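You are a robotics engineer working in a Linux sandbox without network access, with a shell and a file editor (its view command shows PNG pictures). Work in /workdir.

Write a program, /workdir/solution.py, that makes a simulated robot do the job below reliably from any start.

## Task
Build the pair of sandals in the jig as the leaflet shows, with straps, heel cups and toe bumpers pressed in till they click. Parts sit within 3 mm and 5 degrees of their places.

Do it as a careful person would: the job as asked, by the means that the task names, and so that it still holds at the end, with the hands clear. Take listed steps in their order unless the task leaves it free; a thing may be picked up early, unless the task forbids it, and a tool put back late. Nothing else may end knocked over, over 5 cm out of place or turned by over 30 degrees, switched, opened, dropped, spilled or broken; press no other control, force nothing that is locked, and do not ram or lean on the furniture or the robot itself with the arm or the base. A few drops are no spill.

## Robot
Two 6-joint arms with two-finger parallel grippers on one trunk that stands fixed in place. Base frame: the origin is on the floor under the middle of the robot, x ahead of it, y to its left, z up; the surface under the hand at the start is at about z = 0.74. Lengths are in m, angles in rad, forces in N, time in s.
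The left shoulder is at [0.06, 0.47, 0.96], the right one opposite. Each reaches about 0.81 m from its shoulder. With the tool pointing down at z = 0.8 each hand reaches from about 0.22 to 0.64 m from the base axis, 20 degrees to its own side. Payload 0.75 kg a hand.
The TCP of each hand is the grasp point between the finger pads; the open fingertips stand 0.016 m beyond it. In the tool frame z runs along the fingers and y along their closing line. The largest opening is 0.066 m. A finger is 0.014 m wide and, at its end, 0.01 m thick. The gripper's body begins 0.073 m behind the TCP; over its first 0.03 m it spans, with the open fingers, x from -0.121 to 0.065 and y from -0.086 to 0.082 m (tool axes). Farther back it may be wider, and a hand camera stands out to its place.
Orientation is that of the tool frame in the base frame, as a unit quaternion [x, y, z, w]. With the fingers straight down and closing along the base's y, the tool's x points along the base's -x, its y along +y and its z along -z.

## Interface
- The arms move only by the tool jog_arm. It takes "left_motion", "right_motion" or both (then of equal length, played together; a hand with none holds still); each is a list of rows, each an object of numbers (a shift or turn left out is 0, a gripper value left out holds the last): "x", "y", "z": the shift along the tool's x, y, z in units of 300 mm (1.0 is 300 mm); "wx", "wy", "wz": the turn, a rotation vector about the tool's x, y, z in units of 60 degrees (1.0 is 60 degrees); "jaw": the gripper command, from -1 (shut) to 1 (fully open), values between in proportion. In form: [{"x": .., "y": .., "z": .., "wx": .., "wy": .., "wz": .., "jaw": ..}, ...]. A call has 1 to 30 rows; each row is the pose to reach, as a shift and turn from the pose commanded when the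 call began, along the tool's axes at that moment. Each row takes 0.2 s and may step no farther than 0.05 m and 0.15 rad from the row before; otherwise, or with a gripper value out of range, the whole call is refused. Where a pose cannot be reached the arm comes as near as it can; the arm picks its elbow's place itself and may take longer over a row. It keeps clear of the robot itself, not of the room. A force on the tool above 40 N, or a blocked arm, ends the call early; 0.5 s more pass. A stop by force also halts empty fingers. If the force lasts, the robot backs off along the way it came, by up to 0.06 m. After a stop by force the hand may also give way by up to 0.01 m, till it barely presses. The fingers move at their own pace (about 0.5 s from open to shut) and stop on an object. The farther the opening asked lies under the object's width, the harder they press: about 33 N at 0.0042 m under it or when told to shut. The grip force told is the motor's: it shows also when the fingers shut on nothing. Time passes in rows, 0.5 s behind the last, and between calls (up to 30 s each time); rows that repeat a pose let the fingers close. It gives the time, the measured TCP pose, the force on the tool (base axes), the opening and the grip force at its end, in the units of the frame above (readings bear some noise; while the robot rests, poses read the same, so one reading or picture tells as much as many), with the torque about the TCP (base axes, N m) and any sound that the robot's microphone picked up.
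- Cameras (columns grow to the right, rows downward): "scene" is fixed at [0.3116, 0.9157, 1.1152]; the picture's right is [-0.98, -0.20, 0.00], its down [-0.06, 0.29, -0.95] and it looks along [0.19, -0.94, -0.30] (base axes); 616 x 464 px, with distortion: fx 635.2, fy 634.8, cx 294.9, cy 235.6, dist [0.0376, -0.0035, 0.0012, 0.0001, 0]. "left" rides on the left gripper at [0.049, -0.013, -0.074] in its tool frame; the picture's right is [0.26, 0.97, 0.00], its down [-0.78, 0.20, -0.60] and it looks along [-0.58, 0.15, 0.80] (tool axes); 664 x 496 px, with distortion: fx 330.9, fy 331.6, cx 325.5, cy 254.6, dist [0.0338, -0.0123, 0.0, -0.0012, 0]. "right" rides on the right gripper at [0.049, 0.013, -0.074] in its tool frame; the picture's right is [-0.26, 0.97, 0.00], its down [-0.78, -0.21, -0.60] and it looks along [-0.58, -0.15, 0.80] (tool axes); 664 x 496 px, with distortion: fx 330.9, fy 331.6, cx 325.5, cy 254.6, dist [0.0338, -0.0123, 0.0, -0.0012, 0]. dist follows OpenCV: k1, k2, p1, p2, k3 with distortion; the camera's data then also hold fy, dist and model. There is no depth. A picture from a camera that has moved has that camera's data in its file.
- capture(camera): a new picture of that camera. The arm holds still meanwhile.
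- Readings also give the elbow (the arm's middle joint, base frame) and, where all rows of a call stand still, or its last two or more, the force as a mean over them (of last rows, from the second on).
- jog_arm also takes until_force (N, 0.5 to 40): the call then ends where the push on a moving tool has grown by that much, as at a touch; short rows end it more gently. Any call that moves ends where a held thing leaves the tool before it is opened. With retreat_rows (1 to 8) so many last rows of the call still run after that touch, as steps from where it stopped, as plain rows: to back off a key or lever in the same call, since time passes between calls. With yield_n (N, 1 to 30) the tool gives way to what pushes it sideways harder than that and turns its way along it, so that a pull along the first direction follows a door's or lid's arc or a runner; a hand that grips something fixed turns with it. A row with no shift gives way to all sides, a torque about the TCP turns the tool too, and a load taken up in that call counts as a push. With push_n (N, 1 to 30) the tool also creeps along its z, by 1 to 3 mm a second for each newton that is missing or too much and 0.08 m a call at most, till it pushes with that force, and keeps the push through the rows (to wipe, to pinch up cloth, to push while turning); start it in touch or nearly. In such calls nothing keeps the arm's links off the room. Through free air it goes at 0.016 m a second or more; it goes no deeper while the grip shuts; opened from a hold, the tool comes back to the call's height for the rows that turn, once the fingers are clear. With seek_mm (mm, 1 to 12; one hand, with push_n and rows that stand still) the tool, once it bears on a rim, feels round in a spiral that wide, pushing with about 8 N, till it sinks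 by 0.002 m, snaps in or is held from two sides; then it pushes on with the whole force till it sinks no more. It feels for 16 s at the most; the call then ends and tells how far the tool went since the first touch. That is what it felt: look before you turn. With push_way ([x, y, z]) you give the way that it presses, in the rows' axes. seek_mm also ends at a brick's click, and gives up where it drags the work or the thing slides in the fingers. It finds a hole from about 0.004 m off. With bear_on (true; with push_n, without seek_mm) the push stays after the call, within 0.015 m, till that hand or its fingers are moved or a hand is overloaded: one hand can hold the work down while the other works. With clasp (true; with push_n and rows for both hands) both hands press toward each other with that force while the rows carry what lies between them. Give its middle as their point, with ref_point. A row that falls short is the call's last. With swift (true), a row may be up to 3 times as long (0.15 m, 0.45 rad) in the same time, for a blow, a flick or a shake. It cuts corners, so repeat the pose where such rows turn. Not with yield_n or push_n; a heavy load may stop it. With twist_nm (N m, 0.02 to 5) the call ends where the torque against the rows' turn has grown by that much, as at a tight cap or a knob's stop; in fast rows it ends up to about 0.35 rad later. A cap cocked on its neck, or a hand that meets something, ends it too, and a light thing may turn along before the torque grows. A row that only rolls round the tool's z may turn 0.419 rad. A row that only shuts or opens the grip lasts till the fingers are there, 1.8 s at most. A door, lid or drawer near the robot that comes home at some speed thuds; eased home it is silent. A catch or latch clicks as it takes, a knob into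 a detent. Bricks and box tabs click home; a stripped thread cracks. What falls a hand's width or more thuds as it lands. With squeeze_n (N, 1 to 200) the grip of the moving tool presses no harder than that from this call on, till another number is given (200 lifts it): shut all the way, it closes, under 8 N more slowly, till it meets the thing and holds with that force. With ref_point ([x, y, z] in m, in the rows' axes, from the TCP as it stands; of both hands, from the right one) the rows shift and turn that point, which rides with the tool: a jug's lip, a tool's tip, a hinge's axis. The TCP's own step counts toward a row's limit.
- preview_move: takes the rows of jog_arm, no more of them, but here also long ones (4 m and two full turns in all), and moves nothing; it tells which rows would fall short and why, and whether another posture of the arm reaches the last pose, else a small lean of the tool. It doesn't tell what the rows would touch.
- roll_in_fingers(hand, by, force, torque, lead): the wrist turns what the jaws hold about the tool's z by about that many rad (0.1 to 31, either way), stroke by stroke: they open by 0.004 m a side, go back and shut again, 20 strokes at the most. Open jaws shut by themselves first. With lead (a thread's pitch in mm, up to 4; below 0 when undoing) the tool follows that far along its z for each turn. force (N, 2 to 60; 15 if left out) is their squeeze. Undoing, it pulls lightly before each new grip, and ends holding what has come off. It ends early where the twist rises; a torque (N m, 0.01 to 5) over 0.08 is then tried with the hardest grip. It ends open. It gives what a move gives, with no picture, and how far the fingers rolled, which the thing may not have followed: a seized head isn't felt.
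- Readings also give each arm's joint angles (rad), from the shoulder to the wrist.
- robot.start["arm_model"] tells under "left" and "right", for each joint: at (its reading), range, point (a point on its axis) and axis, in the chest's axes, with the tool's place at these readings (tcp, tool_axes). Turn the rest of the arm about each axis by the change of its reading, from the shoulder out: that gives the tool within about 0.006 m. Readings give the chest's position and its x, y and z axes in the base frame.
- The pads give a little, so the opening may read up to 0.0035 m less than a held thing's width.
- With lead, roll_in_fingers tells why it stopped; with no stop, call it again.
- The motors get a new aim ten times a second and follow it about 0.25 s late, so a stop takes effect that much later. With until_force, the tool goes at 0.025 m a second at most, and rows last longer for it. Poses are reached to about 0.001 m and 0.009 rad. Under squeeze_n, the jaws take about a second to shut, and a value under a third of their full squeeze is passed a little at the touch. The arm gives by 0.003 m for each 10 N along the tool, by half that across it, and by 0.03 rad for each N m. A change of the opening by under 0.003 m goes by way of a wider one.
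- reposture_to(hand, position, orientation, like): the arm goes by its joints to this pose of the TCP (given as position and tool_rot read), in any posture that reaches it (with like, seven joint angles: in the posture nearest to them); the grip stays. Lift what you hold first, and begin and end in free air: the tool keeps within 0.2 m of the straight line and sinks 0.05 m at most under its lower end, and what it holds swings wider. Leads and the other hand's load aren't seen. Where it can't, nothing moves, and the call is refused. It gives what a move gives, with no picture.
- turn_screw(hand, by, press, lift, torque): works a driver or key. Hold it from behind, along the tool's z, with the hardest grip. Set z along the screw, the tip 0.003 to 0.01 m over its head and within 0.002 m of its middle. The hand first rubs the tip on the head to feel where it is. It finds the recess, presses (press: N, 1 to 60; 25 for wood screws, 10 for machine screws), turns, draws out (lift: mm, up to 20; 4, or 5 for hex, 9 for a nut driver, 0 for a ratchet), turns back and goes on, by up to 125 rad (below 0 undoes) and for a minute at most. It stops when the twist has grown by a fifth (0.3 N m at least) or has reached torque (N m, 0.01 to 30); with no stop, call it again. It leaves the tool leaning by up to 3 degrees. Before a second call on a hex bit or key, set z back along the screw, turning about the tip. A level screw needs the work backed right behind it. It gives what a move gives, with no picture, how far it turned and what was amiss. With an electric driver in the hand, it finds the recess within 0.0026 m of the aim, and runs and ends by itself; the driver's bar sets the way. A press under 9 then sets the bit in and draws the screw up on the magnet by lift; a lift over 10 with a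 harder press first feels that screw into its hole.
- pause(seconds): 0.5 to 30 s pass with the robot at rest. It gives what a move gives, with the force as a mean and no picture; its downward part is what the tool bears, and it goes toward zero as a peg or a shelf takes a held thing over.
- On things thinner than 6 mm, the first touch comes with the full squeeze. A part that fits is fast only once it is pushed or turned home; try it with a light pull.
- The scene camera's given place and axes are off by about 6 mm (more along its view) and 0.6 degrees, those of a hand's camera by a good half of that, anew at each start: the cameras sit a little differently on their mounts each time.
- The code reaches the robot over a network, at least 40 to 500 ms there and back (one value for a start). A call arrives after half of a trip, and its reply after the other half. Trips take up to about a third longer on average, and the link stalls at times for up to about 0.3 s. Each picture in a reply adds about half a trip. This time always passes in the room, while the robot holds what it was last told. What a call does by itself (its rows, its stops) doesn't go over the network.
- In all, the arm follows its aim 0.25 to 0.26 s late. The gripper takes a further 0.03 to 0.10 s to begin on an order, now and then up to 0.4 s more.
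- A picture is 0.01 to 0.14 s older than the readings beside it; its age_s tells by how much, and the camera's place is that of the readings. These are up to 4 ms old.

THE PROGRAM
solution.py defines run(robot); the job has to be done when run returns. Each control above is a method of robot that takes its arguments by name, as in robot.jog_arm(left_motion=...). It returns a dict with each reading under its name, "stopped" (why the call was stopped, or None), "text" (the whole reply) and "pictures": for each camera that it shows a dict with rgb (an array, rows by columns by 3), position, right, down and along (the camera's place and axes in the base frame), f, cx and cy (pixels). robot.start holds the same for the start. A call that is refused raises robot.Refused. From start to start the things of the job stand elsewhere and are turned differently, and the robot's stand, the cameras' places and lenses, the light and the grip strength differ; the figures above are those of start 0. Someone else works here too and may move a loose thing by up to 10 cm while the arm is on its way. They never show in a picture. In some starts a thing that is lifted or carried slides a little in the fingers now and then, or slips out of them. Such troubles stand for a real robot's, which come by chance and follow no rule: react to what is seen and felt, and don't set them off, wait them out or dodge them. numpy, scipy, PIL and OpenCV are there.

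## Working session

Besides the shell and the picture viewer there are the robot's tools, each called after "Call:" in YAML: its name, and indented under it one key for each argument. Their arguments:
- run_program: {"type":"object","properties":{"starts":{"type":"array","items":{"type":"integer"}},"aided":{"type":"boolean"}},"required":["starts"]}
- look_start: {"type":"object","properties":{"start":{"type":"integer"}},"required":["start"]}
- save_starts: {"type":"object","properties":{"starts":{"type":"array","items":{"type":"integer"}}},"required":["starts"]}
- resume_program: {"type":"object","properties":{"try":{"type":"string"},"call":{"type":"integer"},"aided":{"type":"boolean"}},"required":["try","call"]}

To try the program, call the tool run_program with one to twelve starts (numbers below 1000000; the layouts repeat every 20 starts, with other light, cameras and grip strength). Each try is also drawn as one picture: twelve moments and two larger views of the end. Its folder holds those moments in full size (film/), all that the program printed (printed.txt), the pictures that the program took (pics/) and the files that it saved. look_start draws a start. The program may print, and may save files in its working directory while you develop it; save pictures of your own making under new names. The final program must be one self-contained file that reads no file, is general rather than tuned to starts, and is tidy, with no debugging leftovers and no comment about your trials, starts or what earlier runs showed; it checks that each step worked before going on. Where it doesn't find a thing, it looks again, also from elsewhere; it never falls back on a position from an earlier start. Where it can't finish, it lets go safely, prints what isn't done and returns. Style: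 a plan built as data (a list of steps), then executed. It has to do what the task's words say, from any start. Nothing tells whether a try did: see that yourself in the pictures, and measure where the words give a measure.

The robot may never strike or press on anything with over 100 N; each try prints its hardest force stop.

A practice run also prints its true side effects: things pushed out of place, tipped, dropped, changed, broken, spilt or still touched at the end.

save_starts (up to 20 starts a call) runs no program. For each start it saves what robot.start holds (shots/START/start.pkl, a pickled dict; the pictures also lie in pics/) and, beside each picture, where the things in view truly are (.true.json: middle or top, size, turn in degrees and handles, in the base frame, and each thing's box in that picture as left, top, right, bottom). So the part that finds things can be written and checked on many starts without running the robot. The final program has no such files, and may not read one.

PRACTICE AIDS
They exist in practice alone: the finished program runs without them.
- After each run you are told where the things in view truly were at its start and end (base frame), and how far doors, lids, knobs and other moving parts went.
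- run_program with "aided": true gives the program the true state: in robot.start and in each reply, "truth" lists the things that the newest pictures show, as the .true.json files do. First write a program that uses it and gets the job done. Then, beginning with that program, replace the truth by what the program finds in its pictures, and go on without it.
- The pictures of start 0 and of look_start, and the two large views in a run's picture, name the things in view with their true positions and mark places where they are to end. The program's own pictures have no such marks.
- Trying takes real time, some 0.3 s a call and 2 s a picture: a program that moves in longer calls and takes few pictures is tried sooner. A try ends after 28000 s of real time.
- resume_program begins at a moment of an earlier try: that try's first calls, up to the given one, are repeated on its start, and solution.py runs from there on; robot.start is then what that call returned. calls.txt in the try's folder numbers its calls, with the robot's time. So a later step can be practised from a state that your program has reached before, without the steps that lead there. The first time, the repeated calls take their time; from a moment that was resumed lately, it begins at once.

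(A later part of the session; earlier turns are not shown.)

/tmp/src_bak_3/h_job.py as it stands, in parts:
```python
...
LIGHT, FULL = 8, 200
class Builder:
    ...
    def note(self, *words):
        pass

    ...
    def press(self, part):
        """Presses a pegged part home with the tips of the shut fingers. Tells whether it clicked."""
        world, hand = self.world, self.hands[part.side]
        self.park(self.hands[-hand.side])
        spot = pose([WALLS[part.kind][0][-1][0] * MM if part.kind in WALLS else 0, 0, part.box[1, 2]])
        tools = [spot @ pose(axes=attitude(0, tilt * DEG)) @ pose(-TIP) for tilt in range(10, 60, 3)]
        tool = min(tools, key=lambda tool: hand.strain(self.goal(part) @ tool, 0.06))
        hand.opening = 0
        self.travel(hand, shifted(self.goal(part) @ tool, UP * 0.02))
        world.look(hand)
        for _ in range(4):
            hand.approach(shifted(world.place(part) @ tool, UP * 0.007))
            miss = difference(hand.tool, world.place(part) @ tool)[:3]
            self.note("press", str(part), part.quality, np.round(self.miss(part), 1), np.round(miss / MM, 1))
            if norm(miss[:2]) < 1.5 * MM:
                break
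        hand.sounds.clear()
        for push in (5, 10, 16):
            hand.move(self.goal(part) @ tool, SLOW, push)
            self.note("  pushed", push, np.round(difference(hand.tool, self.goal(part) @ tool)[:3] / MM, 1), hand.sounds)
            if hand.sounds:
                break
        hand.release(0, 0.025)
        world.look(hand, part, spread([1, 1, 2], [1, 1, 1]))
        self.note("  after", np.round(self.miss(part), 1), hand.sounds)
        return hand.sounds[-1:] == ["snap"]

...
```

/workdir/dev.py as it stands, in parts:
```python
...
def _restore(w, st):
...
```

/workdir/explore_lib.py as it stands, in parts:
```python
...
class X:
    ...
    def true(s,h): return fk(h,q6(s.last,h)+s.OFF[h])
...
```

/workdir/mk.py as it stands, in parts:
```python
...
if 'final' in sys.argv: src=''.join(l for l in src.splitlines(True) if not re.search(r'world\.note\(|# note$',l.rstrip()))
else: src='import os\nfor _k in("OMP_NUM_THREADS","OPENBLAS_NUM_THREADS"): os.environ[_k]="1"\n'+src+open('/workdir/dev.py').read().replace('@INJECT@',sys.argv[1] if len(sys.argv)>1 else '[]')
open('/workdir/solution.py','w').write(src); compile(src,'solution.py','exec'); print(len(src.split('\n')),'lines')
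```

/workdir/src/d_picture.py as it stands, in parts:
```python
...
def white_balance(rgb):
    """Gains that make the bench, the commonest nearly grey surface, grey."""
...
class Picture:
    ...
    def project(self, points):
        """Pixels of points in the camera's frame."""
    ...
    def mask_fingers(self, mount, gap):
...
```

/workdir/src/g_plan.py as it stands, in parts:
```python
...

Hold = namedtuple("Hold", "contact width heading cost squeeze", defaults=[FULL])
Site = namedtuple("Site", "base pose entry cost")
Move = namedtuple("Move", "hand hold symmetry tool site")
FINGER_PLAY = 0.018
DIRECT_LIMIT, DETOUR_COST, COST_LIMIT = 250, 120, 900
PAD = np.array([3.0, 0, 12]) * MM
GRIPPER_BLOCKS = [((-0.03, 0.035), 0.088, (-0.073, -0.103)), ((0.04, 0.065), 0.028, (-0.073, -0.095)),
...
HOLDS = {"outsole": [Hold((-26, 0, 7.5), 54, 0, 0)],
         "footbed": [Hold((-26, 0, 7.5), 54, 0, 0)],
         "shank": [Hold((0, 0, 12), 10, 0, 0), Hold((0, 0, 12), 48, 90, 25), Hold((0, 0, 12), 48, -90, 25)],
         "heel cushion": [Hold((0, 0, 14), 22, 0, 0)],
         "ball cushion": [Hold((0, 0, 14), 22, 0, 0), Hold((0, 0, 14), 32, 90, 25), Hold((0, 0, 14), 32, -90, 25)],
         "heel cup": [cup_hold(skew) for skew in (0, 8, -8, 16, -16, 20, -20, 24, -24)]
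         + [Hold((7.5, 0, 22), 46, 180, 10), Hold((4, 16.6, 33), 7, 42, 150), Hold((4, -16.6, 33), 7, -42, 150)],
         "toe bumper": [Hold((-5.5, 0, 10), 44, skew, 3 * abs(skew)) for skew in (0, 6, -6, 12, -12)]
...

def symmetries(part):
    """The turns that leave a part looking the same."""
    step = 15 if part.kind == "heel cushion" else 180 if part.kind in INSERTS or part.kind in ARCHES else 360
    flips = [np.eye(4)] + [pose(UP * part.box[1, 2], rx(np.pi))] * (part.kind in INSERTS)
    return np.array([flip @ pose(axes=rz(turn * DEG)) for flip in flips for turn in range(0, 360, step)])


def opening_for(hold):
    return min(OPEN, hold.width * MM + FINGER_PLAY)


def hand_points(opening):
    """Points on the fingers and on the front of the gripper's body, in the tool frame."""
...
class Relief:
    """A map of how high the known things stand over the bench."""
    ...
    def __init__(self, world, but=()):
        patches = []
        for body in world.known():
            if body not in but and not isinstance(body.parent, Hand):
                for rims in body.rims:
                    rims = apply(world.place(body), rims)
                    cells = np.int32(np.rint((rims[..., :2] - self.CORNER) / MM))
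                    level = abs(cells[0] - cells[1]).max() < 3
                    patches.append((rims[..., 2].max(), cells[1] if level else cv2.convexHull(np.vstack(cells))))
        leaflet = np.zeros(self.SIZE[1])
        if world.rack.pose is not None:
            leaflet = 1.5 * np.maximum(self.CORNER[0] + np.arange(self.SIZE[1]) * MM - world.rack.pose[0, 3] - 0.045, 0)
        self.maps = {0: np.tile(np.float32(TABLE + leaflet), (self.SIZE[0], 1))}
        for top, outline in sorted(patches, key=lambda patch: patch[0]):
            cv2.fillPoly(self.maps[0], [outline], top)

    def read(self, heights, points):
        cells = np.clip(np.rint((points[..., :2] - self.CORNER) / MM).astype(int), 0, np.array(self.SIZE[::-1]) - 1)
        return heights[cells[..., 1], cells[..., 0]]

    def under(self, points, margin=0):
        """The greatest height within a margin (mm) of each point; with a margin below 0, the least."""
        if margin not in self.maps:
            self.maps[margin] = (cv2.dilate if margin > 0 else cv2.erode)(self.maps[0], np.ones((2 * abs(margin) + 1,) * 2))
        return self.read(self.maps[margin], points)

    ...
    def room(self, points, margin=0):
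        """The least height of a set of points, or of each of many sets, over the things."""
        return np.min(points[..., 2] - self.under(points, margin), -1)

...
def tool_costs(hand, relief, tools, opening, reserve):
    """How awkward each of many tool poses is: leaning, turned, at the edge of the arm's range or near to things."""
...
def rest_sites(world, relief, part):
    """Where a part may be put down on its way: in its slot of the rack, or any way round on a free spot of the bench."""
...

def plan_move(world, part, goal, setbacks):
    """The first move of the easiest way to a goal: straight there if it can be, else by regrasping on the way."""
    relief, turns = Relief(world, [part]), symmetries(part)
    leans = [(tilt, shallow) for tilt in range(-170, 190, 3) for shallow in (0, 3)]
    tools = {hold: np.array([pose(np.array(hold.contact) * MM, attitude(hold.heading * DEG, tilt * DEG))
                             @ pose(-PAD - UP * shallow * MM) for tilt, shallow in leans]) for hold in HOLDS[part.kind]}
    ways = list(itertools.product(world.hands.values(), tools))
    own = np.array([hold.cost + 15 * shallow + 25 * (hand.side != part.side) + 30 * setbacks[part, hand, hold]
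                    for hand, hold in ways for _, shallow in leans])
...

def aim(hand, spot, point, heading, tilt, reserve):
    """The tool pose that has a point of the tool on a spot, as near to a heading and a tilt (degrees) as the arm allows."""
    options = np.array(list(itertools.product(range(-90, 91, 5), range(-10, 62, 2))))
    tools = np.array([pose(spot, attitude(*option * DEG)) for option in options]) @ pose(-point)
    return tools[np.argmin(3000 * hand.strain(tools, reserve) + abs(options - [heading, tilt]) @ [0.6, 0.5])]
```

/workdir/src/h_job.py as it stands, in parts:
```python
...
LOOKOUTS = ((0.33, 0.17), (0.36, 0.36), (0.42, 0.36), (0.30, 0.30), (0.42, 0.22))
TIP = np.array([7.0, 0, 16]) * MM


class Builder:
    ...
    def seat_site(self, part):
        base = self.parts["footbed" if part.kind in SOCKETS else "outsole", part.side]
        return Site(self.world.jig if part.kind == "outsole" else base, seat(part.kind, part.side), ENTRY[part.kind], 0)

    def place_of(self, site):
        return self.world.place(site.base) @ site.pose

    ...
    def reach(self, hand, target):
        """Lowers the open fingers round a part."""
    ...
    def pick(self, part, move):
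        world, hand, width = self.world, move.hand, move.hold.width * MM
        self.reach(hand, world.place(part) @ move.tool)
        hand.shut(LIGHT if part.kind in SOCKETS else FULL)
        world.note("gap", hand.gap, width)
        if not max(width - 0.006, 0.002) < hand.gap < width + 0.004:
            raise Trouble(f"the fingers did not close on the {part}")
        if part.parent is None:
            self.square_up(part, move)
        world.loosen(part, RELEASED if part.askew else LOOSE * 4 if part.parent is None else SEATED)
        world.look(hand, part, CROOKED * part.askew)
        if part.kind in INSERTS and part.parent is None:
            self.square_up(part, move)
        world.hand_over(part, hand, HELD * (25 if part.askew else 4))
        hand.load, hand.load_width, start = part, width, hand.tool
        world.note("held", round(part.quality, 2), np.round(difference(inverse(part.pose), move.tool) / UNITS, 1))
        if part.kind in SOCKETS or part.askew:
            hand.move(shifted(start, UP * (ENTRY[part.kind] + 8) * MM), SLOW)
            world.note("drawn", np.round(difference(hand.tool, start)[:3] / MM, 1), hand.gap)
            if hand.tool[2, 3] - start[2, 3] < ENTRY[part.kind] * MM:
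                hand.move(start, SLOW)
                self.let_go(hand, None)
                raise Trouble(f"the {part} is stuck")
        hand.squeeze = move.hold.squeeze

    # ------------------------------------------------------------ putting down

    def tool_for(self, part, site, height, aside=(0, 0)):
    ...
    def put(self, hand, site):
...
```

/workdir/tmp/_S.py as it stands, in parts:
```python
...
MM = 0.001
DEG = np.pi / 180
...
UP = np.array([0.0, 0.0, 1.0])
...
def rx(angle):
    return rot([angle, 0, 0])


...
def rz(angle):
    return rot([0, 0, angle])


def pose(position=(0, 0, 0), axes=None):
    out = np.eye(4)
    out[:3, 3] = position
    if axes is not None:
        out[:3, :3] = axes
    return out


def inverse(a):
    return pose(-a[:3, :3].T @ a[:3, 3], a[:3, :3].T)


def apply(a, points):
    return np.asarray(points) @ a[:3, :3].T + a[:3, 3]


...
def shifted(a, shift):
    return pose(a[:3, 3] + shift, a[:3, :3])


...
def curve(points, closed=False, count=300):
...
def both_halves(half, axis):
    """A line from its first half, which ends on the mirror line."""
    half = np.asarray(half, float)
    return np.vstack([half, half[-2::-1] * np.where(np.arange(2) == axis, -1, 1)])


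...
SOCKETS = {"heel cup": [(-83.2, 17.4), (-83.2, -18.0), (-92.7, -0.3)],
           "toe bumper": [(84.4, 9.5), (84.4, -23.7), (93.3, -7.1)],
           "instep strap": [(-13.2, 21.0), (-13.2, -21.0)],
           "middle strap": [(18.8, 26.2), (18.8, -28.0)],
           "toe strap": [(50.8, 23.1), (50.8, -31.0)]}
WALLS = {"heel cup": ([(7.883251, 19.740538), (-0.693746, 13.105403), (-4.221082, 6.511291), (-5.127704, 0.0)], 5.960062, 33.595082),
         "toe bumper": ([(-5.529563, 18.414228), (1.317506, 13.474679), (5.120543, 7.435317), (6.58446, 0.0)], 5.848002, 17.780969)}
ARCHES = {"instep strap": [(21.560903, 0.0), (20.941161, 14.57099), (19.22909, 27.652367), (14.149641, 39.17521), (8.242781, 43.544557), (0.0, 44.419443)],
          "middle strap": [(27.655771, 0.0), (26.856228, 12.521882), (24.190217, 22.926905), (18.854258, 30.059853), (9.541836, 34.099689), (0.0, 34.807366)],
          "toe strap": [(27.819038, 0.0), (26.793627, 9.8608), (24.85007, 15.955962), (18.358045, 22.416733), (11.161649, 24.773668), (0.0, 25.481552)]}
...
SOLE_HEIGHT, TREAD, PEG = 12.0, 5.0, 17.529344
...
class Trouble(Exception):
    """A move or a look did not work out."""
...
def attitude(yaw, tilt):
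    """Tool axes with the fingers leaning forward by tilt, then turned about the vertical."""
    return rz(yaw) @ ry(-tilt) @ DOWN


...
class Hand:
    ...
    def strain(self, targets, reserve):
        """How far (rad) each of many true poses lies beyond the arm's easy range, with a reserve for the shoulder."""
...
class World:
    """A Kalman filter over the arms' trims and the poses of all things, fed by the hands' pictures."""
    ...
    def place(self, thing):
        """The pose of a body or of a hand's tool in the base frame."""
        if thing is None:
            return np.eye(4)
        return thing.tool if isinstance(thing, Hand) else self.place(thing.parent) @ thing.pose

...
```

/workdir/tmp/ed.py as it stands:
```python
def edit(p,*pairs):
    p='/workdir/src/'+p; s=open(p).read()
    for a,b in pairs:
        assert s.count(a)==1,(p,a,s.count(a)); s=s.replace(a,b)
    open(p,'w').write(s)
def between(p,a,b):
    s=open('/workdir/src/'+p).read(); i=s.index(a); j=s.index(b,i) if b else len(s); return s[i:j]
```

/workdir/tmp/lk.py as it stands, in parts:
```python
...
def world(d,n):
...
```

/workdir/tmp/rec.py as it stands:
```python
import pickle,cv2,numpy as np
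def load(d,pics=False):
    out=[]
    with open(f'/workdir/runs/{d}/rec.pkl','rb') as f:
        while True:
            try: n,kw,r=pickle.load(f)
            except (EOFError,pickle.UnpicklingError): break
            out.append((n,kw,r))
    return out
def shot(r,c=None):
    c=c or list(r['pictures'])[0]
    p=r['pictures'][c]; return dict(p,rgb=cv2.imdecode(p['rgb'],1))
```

```bash
cd /workdir && cat dev.py; cat src/a_head.py | sed -n 1,40p; python - <<'E'
import json
p=json.load(open('params.json'))
for k in ('cup','cupw','cuptop','bum','bumw','bumtop','ins','mid','toe','strapw'):
    import numpy as np
    print(k,np.round(p[k],1).tolist())
E
cat shots/8/pics/*scene.true.json | head -c 1800
```

```text
# ================= development harness (not part of the final program)
import pickle as _pk, time as _tm, sys as _sys, os as _os, traceback as _tb
_INJECT = @INJECT@


class _Rec:
    def __init__(self, robot):
        self._r, self.start, self.Refused, self.n, self.t, self.pics = robot, robot.start, robot.Refused, 0, 0, 0
        self.f, self.last, self.truth = open("rec.pkl", "wb"), robot.start, robot.start.get("truth")
        self._dump("start", {}, robot.start)

    def _dump(self, name, kw, r):
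        r = dict(r)
        if r.get("pictures"):
            r["pictures"] = {c: dict(p, rgb=cv2.imencode(".png", p["rgb"], [cv2.IMWRITE_PNG_COMPRESSION, 1])[1]) for c, p in r["pictures"].items()}
        _pk.dump((name, kw, r), self.f); self.f.flush()

    def __getattr__(self, name):
        def call(**kw):
            r = getattr(self._r, name)(**kw)
            self.n += 1; self.t = r.get("time", self.t); self.pics += name == "capture"
            self.last = r if name != "capture" else self.last
            if r.get("stopped") or r.get("heard") or "out of reach" in r["text"]:
                print(f"   !! [{self.n}]", r.get("stopped"), r.get("heard"), "REACH" * ("out of reach" in r["text"]), r.get("left_contact_force"), r.get("right_contact_force"))
            self._dump(name, kw, r)
            return r
        return call


def _note(self, *words):
    print(f"[{self.link.robot.n}]", *[round(w, 4 if w < 0.07 else 2) if isinstance(w, float) else w for w in words], flush=True)


World.note = _note
_name = lambda t: None if t is None else t.name if isinstance(t, Hand) else str(t)


def _state(w):
    return dict(cov=w.covariance.copy(), clicks=w.link.clicks, hands={h.name: dict({k: v for k, v in vars(h).items() if k not in ("link", "load")}, load=_name(h.load)) for h in w.hands.values()},
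                bodies={str(x): (_name(x.parent), x.pose, x.askew, x.last_place) for x in w.bodies})


def _restore(w, st):
    things = {None: None, **{h.name: h for h in w.hands.values()}, **{str(x): x for x in w.bodies}}
    w.covariance, w.link.clicks = st["cov"].copy(), st["clicks"]
    for h in w.hands.values():
        vars(h).update(st["hands"][h.name]); h.load = things[h.load]; h.trim = h.trim.copy()
    for x in w.bodies:
        parent, x.pose, x.askew, x.last_place = st["bodies"][str(x)]; x.parent = things[parent]
    return things


_look, _do, _send, _run = World.look, Builder.do, Hand.send, run
_looks, _drops, _rng = [], {}, np.random.default_rng()


def _look2(self, hand, subject=None, extra=NOTHING, distance=0.2):
    _pk.dump(dict(n=self.link.robot.n + 1, before=_state(self), hand=hand.name, subject=_name(subject), extra=extra, distance=distance,
                  caller=_sys._getframe(1).f_code.co_name), _looks[0])
    _looks[0].flush()
    return _look(self, hand, subject, extra, distance)


def _do2(self, step):
    self.world.note("== STEP", step.action, *[a for a in step.arguments if not isinstance(a, dict)])
    return _do(self, step)


def _send2(self, rows, openings=()):
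    name = str(self.load)
    if self.load is not None and name in _drops and len(rows) > 2:
        _drops[name] -= 1
        if _drops[name] < 0:
            del _drops[name]
            rows, load, self.load = rows[:_rng.integers(1, len(rows) + 1)], self.load, None
            print("   !! INJECT", name)
            _send(self, rows + [rows[-1]] * 5, [0] * len(rows) + [min(OPEN, self.gap + 0.012)] * 3)
            self.load, rows, openings = load, [self.command] * 3, ()
    return _send(self, rows, openings)


World.look, Builder.do, Hand.send = _look2, _do2, _send2


def run(robot):
    np.set_printoptions(suppress=True, linewidth=200)
    cv2.setNumThreads(1)
    t = _tm.time()
    out, rec = _sys.stdout, _Rec(robot)
    _looks[:] = [open("looks.pkl", "wb")]
    _drops.clear()
    for kinds, count in _INJECT:
        for name in _rng.choice([s + k for k in kinds for s in ("left ", "right ")], count, replace=False):
            _drops[str(name)] = _rng.integers(1, 4) if name.split(" ", 1)[1] in SOCKETS else _rng.integers(0, 3)
    _sys.stdout = open("log.txt", "w")
    try:
        _run(rec)
    except BaseException:
        _tb.print_exc(file=_sys.stdout)
        print("CRASH", _tb.format_exc()[-300:], file=out)
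    _sys.stdout.close()
    _sys.stdout = out
    print(*[l.strip()[:60] for l in open("log.txt") if l.startswith(("Trouble", "Not done", "Both"))][-6:])
    print("calls", rec.n, "pics", rec.pics, "real", round(_tm.time() - t), "cpu", round(_tm.process_time()))
"""Builds the pair of sandals in the jig, in the order of the leaflet."""
import itertools
from collections import Counter, namedtuple
from contextlib import suppress

import cv2
import numpy as np
from scipy.interpolate import CubicSpline
from scipy.spatial.transform import Rotation

MM = 0.001
DEG = np.pi / 180
TABLE = 0.74
UP = np.array([0.0, 0.0, 1.0])
UNITS = np.repeat([MM, DEG], 3)


# ---------------------------------------------------------------- poses (4 x 4 matrices)

def rot(vector):
    return cv2.Rodrigues(np.array(vector, float))[0]


def rotvec(matrix):
    return Rotation.from_matrix(matrix).as_rotvec()


def rx(angle):
    return rot([angle, 0, 0])


def ry(angle):
    return rot([0, angle, 0])


def rz(angle):
    return rot([0, 0, angle])


def pose(position=(0, 0, 0), axes=None):
cup [[7.9, 19.7], [-0.7, 13.1], [-4.2, 6.5], [-5.1, 0.0]]
cupw 6.0
cuptop 33.6
bum [[-5.5, 18.4], [1.3, 13.5], [5.1, 7.4], [6.6, 0.0]]
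bumw 5.8
bumtop 17.8
ins [[21.6, 0.0], [20.9, 14.6], [19.2, 27.7], [14.1, 39.2], [8.2, 43.5], [0.0, 44.4]]
mid [[27.7, 0.0], [26.9, 12.5], [24.2, 22.9], [18.9, 30.1], [9.5, 34.1], [0.0, 34.8]]
toe [[27.8, 0.0], [26.8, 9.9], [24.9, 16.0], [18.4, 22.4], [11.2, 24.8], [0.0, 25.5]]
strapw [6.6, 4.8]
{"time_s": 0.0, "things": [{"name": "left outsole", "centre": [0.478, 0.139, 0.746], "size": [0.203, 0.071, 0.012], "yaw": 5.0, "tilt": 0, "foot_top_z": [0.74, 0.752], "box": [245, 279, 343, 317]}, {"name": "left footbed", "centre": [0.453, 0.261, 0.746], "size": [0.203, 0.071, 0.012], "yaw": -9.0, "tilt": 0, "foot_top_z": [0.74, 0.752], "box": [229, 310, 324, 365]}, {"name": "heel cushion", "centre": [0.342, 0.339, 0.75], "size": [0.022, 0.022, 0.02], "yaw": -11.0, "tilt": 0, "foot_top_z": [0.74, 0.76], "box": [306, 372, 320, 391]}, {"name": "ball cushion", "centre": [0.443, 0.379, 0.75], "size": [0.032, 0.022, 0.02], "yaw": 19.0, "tilt": 0, "foot_top_z": [0.74, 0.76], "box": [235, 369, 256, 387]}, {"name": "shank", "centre": [0.531, 0.371, 0.747], "size": [0.048, 0.01, 0.014], "yaw": -14.0, "tilt": 0, "foot_top_z": [0.74, 0.754], "box": [189, 350, 214, 371]}, {"name": "right outsole", "centre": [0.442, -0.24, 0.746], "size": [0.203, 0.071, 0.012], "yaw": 10.0, "tilt": 0, "foot_top_z": [0.74, 0.752], "box": [334, 211, 421, 232]}, {"name": "right footbed", "centre": [0.437, -0.37, 0.746], "size": [0.203, 0.071, 0.012], "yaw": -2.0, "tilt": 0, "foot_top_z": [0.74, 0.752], "box": [358, 190, 436, 213]}, {"name": "heel cushion", "centre": [0.469, -0.489, 0.75], "size": [0.022, 0.022, 0.02], "yaw": 3.0, "tilt": 0, "foot_top_z": [0.74, 0.76], "box": [394, 175, 404, 185]}, {"name": "ball cushion", "centre": [0.412, -0.483, 0.75], "size": [0.032, 0.022, 0.02], "yaw": -3.0, "tilt": 0, "foot_top_z":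 [0.74, 0.76], "box": [413, 180, 426, 190]}, {"name": "shank", "centre": [0.592, -0.449, 0.747], "size": [0.048, 0.01, 0.014], "yaw": -16.0, "tilt": 0, "foot_top_z": [0.74, 0.754], "box": [343, 174, 356, 184]}, {"name": "heel cup", "centre": [0.64, -0.007, 0.77], "size": [0.02, 0.047, 
```

```bash
cd /workdir && python - <<'E'
import json,glob
for s in (0,3,8,12,17):
    t=json.load(open(glob.glob(f'shots/{s}/pics/*scene.true.json')[0]))['things']
    print(s,[(x['name'],x['centre'],x['size'],x['yaw'],x['tilt']) for x in t if x['name'] not in('left outsole','left footbed','right outsole','right footbed','shank') and 'cushion' not in x['name'] and 'strap' not in x['name'] and 'bumper' not in x['name']])
E
cat tmp/t6.py; cat build.py
```

```text
0 [('heel cup', [0.64, -0.007, 0.77], [0.02, 0.047, 0.052], 0.0, 0), ('heel cup', [0.64, -0.093, 0.77], [0.02, 0.047, 0.052], 0.0, 0)]
3 [('heel cup', [0.64, -0.007, 0.77], [0.02, 0.047, 0.052], 0.0, 0), ('heel cup', [0.64, -0.093, 0.77], [0.02, 0.047, 0.052], 0.0, 0)]
8 [('heel cup', [0.64, -0.007, 0.77], [0.02, 0.047, 0.052], 0.0, 0), ('heel cup', [0.64, -0.093, 0.77], [0.02, 0.047, 0.052], 0.0, 0)]
12 [('heel cup', [0.64, -0.007, 0.77], [0.02, 0.047, 0.052], 0.0, 0), ('heel cup', [0.64, -0.093, 0.77], [0.02, 0.047, 0.052], 0.0, 0)]
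17 [('heel cup', [0.64, -0.007, 0.77], [0.02, 0.047, 0.052], 0.0, 0), ('heel cup', [0.64, -0.093, 0.77], [0.02, 0.047, 0.052], 0.0, 0)]
import sys,time; sys.path[:0]=['/workdir/tmp','/workdir']
import rec,build,numpy as np
S=build.load(); R=rec.load('009_start1'); np.set_printoptions(suppress=True,precision=2,linewidth=200)
class Rb: start=R[0][2]
B=S.Builder(Rb); W=B.world; S.World.note=lambda s,*a: print(*[tuple(np.round(x[1:3],0).tolist()) if isinstance(x,S.Hold) else x for x in a],end=' ')
W.put(W.jig,None,S.pose([.465,-.05,.74]),S.SEATED); W.put(W.rack,None,S.pose([.64,-.05,.74]),S.SEATED)
for (k,s),p in W.parts.items():
    if k in S.SOCKETS: W.put(p,W.rack,S.rack_place(k,s),S.SEATED)
for k,s,x,y,a in (('outsole',1,.487,.14,-4),('footbed',1,.445,.25,-10),('heel cushion',1,.517,.38,0),('ball cushion',1,.579,.366,7),('shank',1,.464,.372,-29),('outsole',-1,.482,-.233,-4),('footbed',-1,.48,-.358,10),('heel cushion',-1,.343,-.425,0),('ball cushion',-1,.455,-.483,70),('shank',-1,.467,-.441,80)):
    W.put(W.parts[k,s],None,S.pose([x,y,.74],S.rz(a*S.DEG)),S.SEATED)
for h in B.hands.values(): h.trim[1]=float(sys.argv[1]) if len(sys.argv)>1 else 0
def route(p):
    for hop in range(4):
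        t=time.time()
        try: m=S.plan_move(W,p,B.seat_site(p),B.setbacks)
        except S.Trouble as e: print('FAIL',e); return
        h=m.hand; a=W.place(p)@m.symmetry@m.tool; b=B.place_of(m.site)@m.tool
        tl=lambda a:round(np.arctan2(-a[2,0],-a[2,2])/S.DEG)
        print('tilts',tl(a),tl(b),'%.1fs'%(time.time()-t),m.site.base,m.site.cost)
        if m.site.base not in (None,W.rack): return
        W.put(p,None,B.place_of(m.site),S.SEATED)
for st in S.PLAN:
    if st.action!='fit': continue
    p=W.parts[tuple(st.arguments)]
    if len(sys.argv)>2:
        if p.side==1 and p.kind in sys.argv[2:]:
            for face in S.TOPPLED[p.kind]:
                for yaw in (0,70,150,260):
                    print('--',np.round(S.rotvec(face)/S.DEG),yaw); W.put(p,None,p.resting([.5,.14,.74],S.rz(yaw*S.DEG)@face),S.SEATED); route(p)
    else: route(p)
    W.put(p,B.seat_site(p).base,S.seat(*st.arguments),S.SEATED)
import glob,sys,types
sys.path.insert(0,'/workdir')
import params
def source(upto='z',P=None,nd=2):
    return params.fill(''.join(open(f).read() for f in sorted(glob.glob('/workdir/src/*.py')) if f.split('/')[-1][0]<=upto),P or params.P,nd)
def load(upto='z',P=None):
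    m=types.ModuleType('S'); src=source(upto,P,6); open('/workdir/tmp/_S.py','w').write(src); exec(compile(src,'/workdir/tmp/_S.py','exec'),m.__dict__); return m
```

View /workdir/runs/020_start8/film.png

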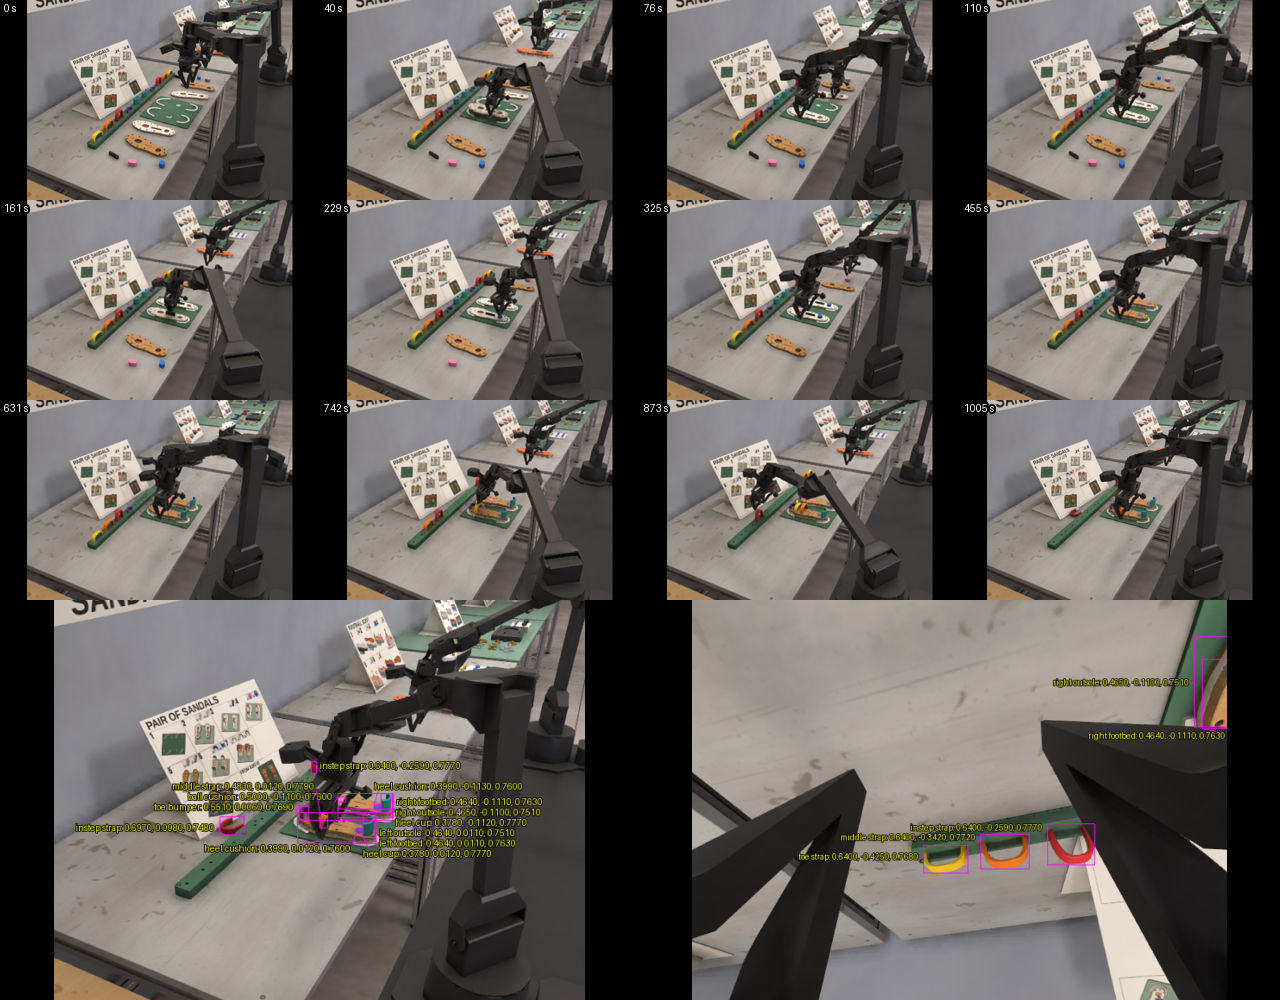

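```bash
cd /workdir/tmp && cat > off.py <<'E'
"""offline helper: S module with dev state restore"""
import sys,pickle,re; sys.path[:0]=['/workdir/tmp','/workdir']
import rec,build,numpy as np,cv2
S=build.load(); np.set_printoptions(suppress=True,precision=3,linewidth=200)
dev=open('/workdir/dev.py').read()
exec(dev[dev.index('_name = lambda'):dev.index('_look, _do')],S.__dict__)
S.World.note=lambda s,*a: print(*[tuple(np.round(np.hstack([np.ravel(v) for v in x[:1]]),0).tolist()) if isinstance(x,S.Hold) else x for x in a])
def looks(run):
    out={}
    with open(f'/workdir/runs/{run}/looks.pkl','rb') as f:
        while True:
            try: d=pickle.load(f); out[d['n']]=d
            except EOFError: return out
_c={}
def at(run,n):
    if run not in _c: _c.clear(); _c[run]=(rec.load(run),looks(run))
    R,L=_c[run]
    class Rb: start=R[0][2]
    B=S.Builder(Rb); n=max(k for k in L if k<=n); things=S._restore(B.world,L[n]['before'])
    hand=things[L[n]['hand']]; shot=rec.shot(R[n][2])
    pic=S.Picture(shot,hand.gains if hand.gains is not None else S.white_balance(shot['rgb'])); pic.mask_fingers(hand.mount,hand.gap)
    return B,things,hand,pic,shot
E
cat > t9.py <<'E'
from off import *
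from scipy.optimize import least_squares
def ray(hand,pic,px):
    r=least_squares(lambda v:pic.project(np.array([[v[0],v[1],1.]]))[0]-px,[0,0]).x
    c=hand.camera; return c[:3,3],c[:3,:3]@np.r_[r,1]
def on_table(hand,pic,px,z=.742):
    o,d=ray(hand,pic,px); return o+d*(z-o[2])/d[2]
for n,pts in ((399,[(553,116),(3,149)]),(401,[(447,180),(5,5)]),(393,[(330,196),(3,78)])):
    B,T,h,p,_=at('020_start8',n)
    print(n,[on_table(h,p,np.array(x,float)) for x in pts])
    if n==393: side=[(330,196),(262,490)]
    if n==399: side=[(553,116),(532,480)]
    if n==401: side=[(447,180),(283,492)]
    y=on_table(h,p,np.array(side[0],float))[1]
    o,d=ray(h,p,np.array(side[1],float)); print('  side edge',o+d*(y-o[1])/d[1])
E
python t9.py; sed -n 1,60p /workdir/src/d_picture.py
```

```text
399 [array([0.737, 0.176, 0.742]), array([ 0.689, -0.177,  0.742])]
  side edge [0.865 0.176 0.904]
401 [array([0.743, 0.183, 0.742]), array([ 0.719, -0.037,  0.742])]
  side edge [0.987 0.183 1.064]
393 [array([0.74 , 0.175, 0.742]), array([ 0.709, -0.078,  0.742])]
  side edge [0.907 0.175 0.963]
# ---------------------------------------------------------------- pictures

HUES = {"red": (357, 11, 0.50, 1.1), "orange": (26, 11, 0.72, 1.1), "cork": (30, 12, 0.33, 0.74),
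        "brown": (28, 12, 0.45, 0.90), "yellow": (49, 10, 0.55, 1.1), "green": (140, 27, 0.17, 0.75),
        "teal": (183, 14, 0.45, 1.1), "blue": (214, 13, 0.55, 1.1), "purple": (268, 20, 0.35, 1.1),
        "pink": (335, 15, 0.20, 0.62)}
FINGER = @finger@
Contour = namedtuple("Contour", "point pixel across colour rim doubt")


def ramp(value, zero, one):
    return np.clip((value - zero) / (one - zero), 0, 1)


def sample(image, pixels):
    pixels = pixels.astype(np.float32)
    return cv2.remap(image, pixels[..., 0], pixels[..., 1], cv2.INTER_LINEAR, borderMode=cv2.BORDER_REPLICATE)


def white_balance(rgb):
    """Gains that make the bench, the commonest nearly grey surface, grey."""
    pixels = rgb[::3, ::3].reshape(-1, 3).astype(float)
    pixels = pixels[(pixels.min(1) > 70) & (pixels.max(1) < 245)]
    gains = np.ones(3)
    for limit in (0.25, 0.12, 0.06):
        balanced = pixels * gains
        grey = pixels[np.ptp(balanced, axis=1) < limit * balanced.max(1)]
        if len(grey) > 100:
            gains = 1 / np.median(grey / grey.mean(1, keepdims=True), 0)
    return gains


def finger_points(gap, side):
    """Corners of one finger in the tool frame: tip (2), outer edge, inner edge, knuckle (2)."""
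    return (np.array(FINGER) * MM + [0, gap / 2, 0]) * [1, side, 1]


class Picture:
    def __init__(self, shot, gains):
        self.focus = np.array([shot["f"], shot.get("fy", shot["f"])])
        self.centre = np.array([shot["cx"], shot["cy"]])
        self.distortion = np.array(shot.get("dist", np.zeros(5)), float)
        self.rgb = cv2.GaussianBlur(np.float32(shot["rgb"] * gains), (0, 0), 0.6)
        self.size = np.array(self.rgb.shape[1::-1])
        self.hue, self.saturation, self.value = cv2.split(cv2.cvtColor(self.rgb, cv2.COLOR_RGB2HSV))
        light = self.rgb @ np.float32([0.3, 0.55, 0.15])
        self.channels = np.dstack([light, self.rgb[..., 0] - light, self.rgb[..., 2] - light])
        self.seen = set()
        self.unmask()

    def unmask(self):
        self.clear, self.maps = np.ones(self.hue.shape, np.float32), {}

    def project(self, points):
        """Pixels of points in the camera's frame."""
        flat = points[..., :2] / np.maximum(points[..., 2:], 1e-3)
        flat = flat / np.maximum(1, np.linalg.norm(flat, axis=-1, keepdims=True) / 2.2)
        k1, k2, p1, p2, k3 = self.distortion
        x, y = flat[..., 0], flat[..., 1]
        r = np.minimum(x * x + y * y, 2.0)
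```

```bash
cd /workdir/tmp && cat > e1.py <<'E'
from ed import *
g='/workdir/src/g_plan.py'; h='/workdir/src/h_job.py'
edit(g,
('''Hold = namedtuple("Hold", "contact width heading cost squeeze", defaults=[FULL])''',
 '''Hold = namedtuple("Hold", "contact width heading cost squeeze roll", defaults=[FULL, 0])'''),
('''DIRECT_LIMIT, DETOUR_COST, COST_LIMIT = 250, 120, 900
''','''DIRECT_LIMIT, DETOUR_COST, PINCH_COST, COST_LIMIT = 250, 120, 150, 900
LEANS = [(tilt, shallow) for tilt in range(-170, 190, 3) for shallow in (0, 3)]
'''),
('''         + [Hold((7.5, 0, 22), 46, 180, 10), Hold((4, 16.6, 33), 7, 42, 150), Hold((4, -16.6, 33), 7, -42, 150)],''',
 '''         + [Hold((7.5, 0, 22), 46, 180, 10)],'''),
('''def symmetries(part):''','''def pinches(kind):
    """Holds on the thin wall of a pegged part, for where the usual ones find no room or are out of reach."""
    holds = []
    if kind in ARCHES:
        line = curve(both_halves(ARCHES[kind], 0))
        for (y, z), (dy, dz) in zip(line[30:151:30], np.gradient(line, axis=0)[30:151:30]):
            holds += [Hold((0, y, z), 8, 0, PINCH_COST, FULL, np.arctan2(-dy, dz) / DEG + flip) for flip in (0, 180)]
    elif kind in WALLS:
        line, height = curve(both_halves(WALLS[kind][0], 1)), WALLS[kind][2]
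        for (x, y), (dx, dy) in zip(line[20::65], np.gradient(line, axis=0)[20::65]):
            holds += [Hold((x, y, z), 8, np.arctan2(dy, dx) / DEG + flip, PINCH_COST)
                      for flip in (0, 180) for z in [height - 3] + [height / 2] * int(abs(y) > 14)]
    return holds


def symmetries(part):'''),
('''            leaflet = 1.5 * np.maximum(self.CORNER[0] + np.arange(self.SIZE[1]) * MM - world.rack.pose[0, 3] - 0.045, 0)
''','''            foot = max([world.rack.pose[0, 3] + 0.055] + [apply(world.place(body), body.points)[:, 0].max() for body in but])
            leaflet = 1.4 * np.maximum(self.CORNER[0] + np.arange(self.SIZE[1]) * MM - foot, 0)
'''))
s=open(g).read()
a=s.index('def plan_move('); b=s.index('def aim(')
s=s[:a]+'''def grasps(part, hold):
    """The tool's poses in the part's frame for each lean of a hold, and whether the part is in the fingers' way."""
    frame = pose(np.array(hold.contact) * MM, rz(hold.heading * DEG) @ rx(hold.roll * DEG))
    tools = np.array([frame @ pose(-UP * 0, attitude(0, tilt * DEG)) @ pose(-PAD - UP * shallow * MM) for tilt, shallow in LEANS])
    if hold.cost < PINCH_COST:
        return tools, np.zeros(len(tools), bool)
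    points = np.vstack([hand_points(opening) for opening in (opening_for(hold), (hold.width + 4) * MM)])
    return tools, np.array([part.holds(apply(tool, points[points[:, 2] > -0.035])).any() for tool in tools])


def best_move(world, relief, part, holds, sites, setbacks):
    """The first move of the easiest way to the first of the sites, with stops at the others. Gives its cost too."""
    turns, tools = symmetries(part), {hold: grasps(part, hold) for hold in holds}
    ways = list(itertools.product(world.hands.values(), holds))
    own = np.array([np.inf if barred else hold.cost + 15 * shallow + 25 * (hand.side != part.side) + 30 * setbacks[part, hand, hold]
                    for hand, hold in ways for (_, shallow), barred in zip(LEANS, tools[hold][1])])

    def costs_at(place, reserve):
        """For each turn of the part and each grasp, what it costs to have the hand there."""
        return np.hstack([tool_costs(hand, relief, (place @ turns[:, None] @ tools[hold][0]).reshape(-1, 4, 4),
                                     opening_for(hold), reserve).reshape(len(turns), -1) for hand, hold in ways])

    def costs_of(site):
        return costs_at(shifted(world.place(site.base) @ site.pose, UP * 0.002), 0.06 if site.entry == PEG else 0.03)

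    start, ends = costs_at(world.place(part), 0.012), np.array([costs_of(site).min(0) for site in sites])
    onward = np.r_[0, np.full(len(sites) - 1, np.inf)]
    for _ in range(2):
        onward = np.min(ends + own + np.min(ends + onward[:, None], 0), 1) + [DETOUR_COST + site.cost for site in sites]
        onward[0] = 0
    totals = start.min(0) + own + ends + onward[:, None]
    site, grasp = np.unravel_index(np.argmin(totals), totals.shape)
    if max(start[:, grasp].min(), ends[site, grasp], totals[site, grasp] / 2) > COST_LIMIT:
        return np.inf, None
    hand, hold = ways[grasp // len(LEANS)]
    before, after = turns[np.argmin(start[:, grasp])], turns[np.argmin(costs_of(sites[site])[:, grasp])]
    world.note("plan", str(part), hand.name, np.round(np.r_[hold.contact, hold.width, hold.heading, hold.roll]), LEANS[grasp % len(LEANS)], "cost", round(totals[site, grasp]), "start", round(start[:, grasp].min()), "end", round(ends[site, grasp]), "site", site, len(sites))
    return totals[site, grasp], Move(hand, hold, before @ inverse(after), after @ tools[hold][0][grasp % len(LEANS)], sites[site])


def plan_move(world, part, goal, setbacks):
    """Plans to take a part straight to a goal or, where that is hard, by regrasping it on the way."""
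    relief = Relief(world, [part])
    cost, move = best_move(world, relief, part, HOLDS[part.kind], [goal], setbacks)
    if cost > DIRECT_LIMIT:
        sites = [goal] + rest_sites(world, relief, part)
        cost, move = best_move(world, relief, part, HOLDS[part.kind] + pinches(part.kind), sites, setbacks)
    if move is None:
        raise Trouble(f"no hand can take the {part} where it lies")
    return move


'''+s[b:]
s=s.replace("pose(-UP * 0, attitude(0, tilt * DEG))","pose(axes=attitude(0, tilt * DEG))")
open(g,'w').write(s)
edit(h,('''        hand.squeeze = move.hold.squeeze
''','''        hand.squeeze = move.hold.squeeze
        if abs(start[0, 3] - world.rack.pose[0, 3]) < 0.02 and part.kind in SOCKETS:
            hand.move(shifted(hand.tool, CLEAR_OF_RACK))
'''),('''TIP = np.array([7.0, 0, 16]) * MM
''','''TIP = np.array([7.0, 0, 16]) * MM
CLEAR_OF_RACK = np.array([-0.045, 0, 0.025])
'''))
E
python e1.py && cat > t10.py <<'E'
from off import *
import time
B,T,h,p,_=at('020_start8',404)
B2,T2,_,_,_=at('020_start8',408)
W=B2.world; part=T2['left instep strap']; print(W.place(part)[:3,3])
for hop in range(3):
    t=time.time()
    m=S.plan_move(W,part,B2.seat_site(part),B2.setbacks); a=W.place(part)@m.symmetry@m.tool; b=B2.place_of(m.site)@m.tool
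    print('tool z',a[:3,2],b[:3,2],m.site.base,m.site.pose[:3,3],round(time.time()-t,1))
    if m.site.base not in (None,W.rack): break
    W.put(part,None,B2.place_of(m.site),S.SEATED)
E
export OMP_NUM_THREADS=1 MALLOC_TRIM_THRESHOLD_=2000000000 MALLOC_MMAP_THRESHOLD_=2000000000; python t10.py
```

```text
Traceback (most recent call last):
  File "/workdir/tmp/e1.py", line 3, in <module>
    edit(g,
    ~~~~^^^
  File "/workdir/tmp/ed.py", line 2, in edit
    p='/workdir/src/'+p; s=open(p).read()
                           ~~~~^^^
FileNotFoundError: [Errno 2] No such file or directory: '/workdir/src//workdir/src/g_plan.py'
python3.13: can't open file '/workdir/tmp/t10.py': [Errno 2] No such file or directory
```

```bash
cd /workdir/tmp && sed -i "s#^g='/workdir/src/g_plan.py'; h='/workdir/src/h_job.py'#g='g_plan.py'; h='h_job.py'; G='/workdir/src/'+g#; s#^s=open(g).read()#s=open(G).read()#; s#^open(g,'w')#open(G,'w')#" e1.py && python e1.py; cat > t10.py <<'E'
from off import *
import time
B2,T2,_,_,_=at('020_start8',408)
W=B2.world; part=T2['left instep strap']; print(W.place(part)[:3,3])
for hop in range(3):
    t=time.time()
    m=S.plan_move(W,part,B2.seat_site(part),B2.setbacks); a=W.place(part)@m.symmetry@m.tool; b=B2.place_of(m.site)@m.tool
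    print('tool z',a[:3,2],b[:3,2],m.site.base,m.site.pose[:3,3],round(time.time()-t,1))
    if m.site.base not in (None,W.rack): break
    W.put(part,None,B2.place_of(m.site),S.SEATED)
E
export OMP_NUM_THREADS=1 MALLOC_TRIM_THRESHOLD_=2000000000 MALLOC_MMAP_THRESHOLD_=2000000000; python t10.py
```

```text
[0.689 0.077 0.749]Traceback (most recent call last):
  File "/workdir/tmp/t10.py", line 7, in <module>
    m=S.plan_move(W,part,B2.seat_site(part),B2.setbacks); a=W.place(part)@m.symmetry@m.tool; b=B2.place_of(m.site)@m.tool
  File "/workdir/tmp/_S.py", line 1336, in plan_move
    raise Trouble(f"no hand can take the {part} where it lies")
S.Trouble: no hand can take the left instep strap where it lies
```

```bash
cd /workdir/tmp && cat > t11.py <<'E'
from off import *
B2,T2,_,_,_=at('020_start8',408)
W=B2.world; part=T2['left instep strap']; P=W.place(part); print(P)
relief=S.Relief(W,[part]); hand=W.hands[1]; print(hand.trim[:10])
for hold in S.pinches(part.kind):
    tools,barred=S.grasps(part,hold)
    for turn in S.symmetries(part):
        t=P@turn@tools
        tilt=np.arctan2(-t[:,2,0],-t[:,2,2])/S.DEG; head=np.arctan2(-t[:,0,1],t[:,1,1])/S.DEG
        st=hand.strain(t,0.012); ok=(abs(tilt)<68)&(abs(head[0])<90)
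        if not ok.any() or st[ok].min()>.2: continue
        print(np.round(hold.contact),round(hold.roll),'head',round(head[0]))
        for i in np.flatnonzero(ok&(st<.1))[1::2]:
            pts=S.apply(t[i],S.hand_points(S.opening_for(hold)))
            print('    tilt',round(tilt[i]),'strain',round(st[i],3),'barred',barred[i],'room',[round(relief.room(pts,m)*1000,1) for m in (-3,0,2)],pts[np.argmin(pts[:,2]-relief.under(pts))])
E
export OMP_NUM_THREADS=1; python t11.py
```

```text
[[-0.002 -0.95   0.311  0.689]
 [ 0.004  0.311  0.95   0.077]
 [-1.     0.003  0.003  0.749]
 [ 0.     0.     0.     1.   ]]
[ 0.015  0.003 -0.008 -0.013  0.028  0.044 -0.002 -0.001 -0.011 -0.014]
[ 0. 11. 42.] 57 head -51
    tilt 55 strain 0.087 barred True room [np.float64(-15.8), np.float64(-15.8), np.float64(-15.8)] [0.625 0.178 0.747]
    tilt 58 strain 0.077 barred True room [np.float64(-21.3), np.float64(-21.3), np.float64(-21.3)] [0.625 0.178 0.742]
    tilt 61 strain 0.073 barred True room [np.float64(-26.8), np.float64(-26.8), np.float64(-26.8)] [0.625 0.178 0.736]
    tilt 64 strain 0.076 barred True room [np.float64(-32.2), np.float64(-32.2), np.float64(-32.2)] [0.626 0.177 0.731]
    tilt 67 strain 0.083 barred True room [np.float64(-37.6), np.float64(-37.6), np.float64(-37.6)] [0.627 0.176 0.725]
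[ 0. -0. 44.] 90 head -18
    tilt 43 strain 0.019 barred True room [np.float64(3.8), np.float64(3.8), np.float64(3.8)] [0.694 0.103 0.744]
    tilt 46 strain 0.0 barred True room [np.float64(3.6), np.float64(3.5), np.float64(3.5)] [0.656 0.097 0.766]
    tilt 49 strain 0.0 barred True room [np.float64(3.5), np.float64(1.5), np.float64(-0.6)] [0.655 0.097 0.764]
    tilt 52 strain 0.0 barred True room [np.float64(1.3), np.float64(-0.6), np.float64(-2.5)] [0.655 0.098 0.762]
    tilt 55 strain 0.005 barred True room [np.float64(-2.7), np.float64(-2.7), np.float64(-4.4)] [0.654 0.098 0.76 ]
    tilt 58 strain 0.018 barred True room [np.float64(-4.8), np.float64(-4.8), np.float64(-7.0)] [0.653 0.098 0.758]
    tilt 61 strain 0.0 barred True room [np.float64(-6.9), np.float64(-8.2), np.float64(-12.2)] [0.657 0.099 0.755]
    tilt 64 strain 0.0 barred True room [np.float64(-9.1), np.float64(-12.9), np.float64(-17.4)] [0.619 0.176 0.75 ]
[ 0. -0. 44.] 90 head -18
    tilt 43 strain 0.016 barred True room [np.float64(3.8), np.float64(3.8), np.float64(3.8)] [0.694 0.103 0.744]
    tilt 46 strain 0.0 barred True room [np.float64(3.6), np.float64(3.5), np.float64(3.5)] [0.656 0.097 0.766]
    tilt 49 strain 0.0 barred True room [np.float64(3.5), np.float64(1.5), np.float64(-0.6)] [0.655 0.098 0.764]
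    tilt 52 strain 0.0 barred True room [np.float64(-0.6), np.float64(-0.6), np.float64(-2.5)] [0.654 0.098 0.762]
    tilt 55 strain 0.007 barred True room [np.float64(-2.7), np.float64(-2.7), np.float64(-4.4)] [0.654 0.098 0.76 ]
    tilt 58 strain 0.019 barred True room [np.float64(-4.8), np.float64(-6.3), np.float64(-7.0)] [0.657 0.099 0.757]
    tilt 61 strain 0.0 barred True room [np.float64(-6.9), np.float64(-8.2), np.float64(-12.2)] [0.657 0.099 0.755]
    tilt 64 strain 0.0 barred True room [np.float64(-9.1), np.float64(-12.9), np.float64(-17.4)] [0.619 0.176 0.75 ]
```

```bash
cd /workdir/tmp && cat > e1.py <<'E'
from ed import *
edit('g_plan.py',
('''    """The tool's poses in the part's frame for each lean of a hold, and whether the part is in the fingers' way."""''',
 '''    """The tool's poses in the part's frame for each lean of a hold, and their costs where the part is in the way."""'''),
('''    if hold.cost < PINCH_COST:
        return tools, np.zeros(len(tools), bool)
    points = np.vstack([hand_points(opening) for opening in (opening_for(hold), (hold.width + 4) * MM)])
    return tools, np.array([part.holds(apply(tool, points[points[:, 2] > -0.035])).any() for tool in tools])
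''','''    costs = np.array([hold.cost + 15.0 * shallow for _, shallow in LEANS])
    if hold in pinches(part.kind):
        for opening, cost in ((opening_for(hold), np.inf), ((hold.width + 4) * MM, 80)):
            points = hand_points(opening)
            points = points[points[:, 2] > -0.035]
            costs[[part.holds(apply(tool, points)).any() for tool in tools]] += cost
    return tools, costs
'''),
('''    own = np.array([np.inf if barred else hold.cost + 15 * shallow + 25 * (hand.side != part.side) + 30 * setbacks[part, hand, hold]
                    for hand, hold in ways for (_, shallow), barred in zip(LEANS, tools[hold][1])])
''','''    own = np.hstack([tools[hold][1] + 25 * (hand.side != part.side) + 30 * setbacks[part, hand, hold] for hand, hold in ways])
'''))
E
python e1.py; export OMP_NUM_THREADS=1 MALLOC_TRIM_THRESHOLD_=2000000000 MALLOC_MMAP_THRESHOLD_=2000000000; python t10.py
```

```text
[0.689 0.077 0.749]Traceback (most recent call last):
  File "/workdir/tmp/t10.py", line 7, in <module>
    m=S.plan_move(W,part,B2.seat_site(part),B2.setbacks); a=W.place(part)@m.symmetry@m.tool; b=B2.place_of(m.site)@m.tool
  File "/workdir/tmp/_S.py", line 1338, in plan_move
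    raise Trouble(f"no hand can take the {part} where it lies")
S.Trouble: no hand can take the left instep strap where it lies
```

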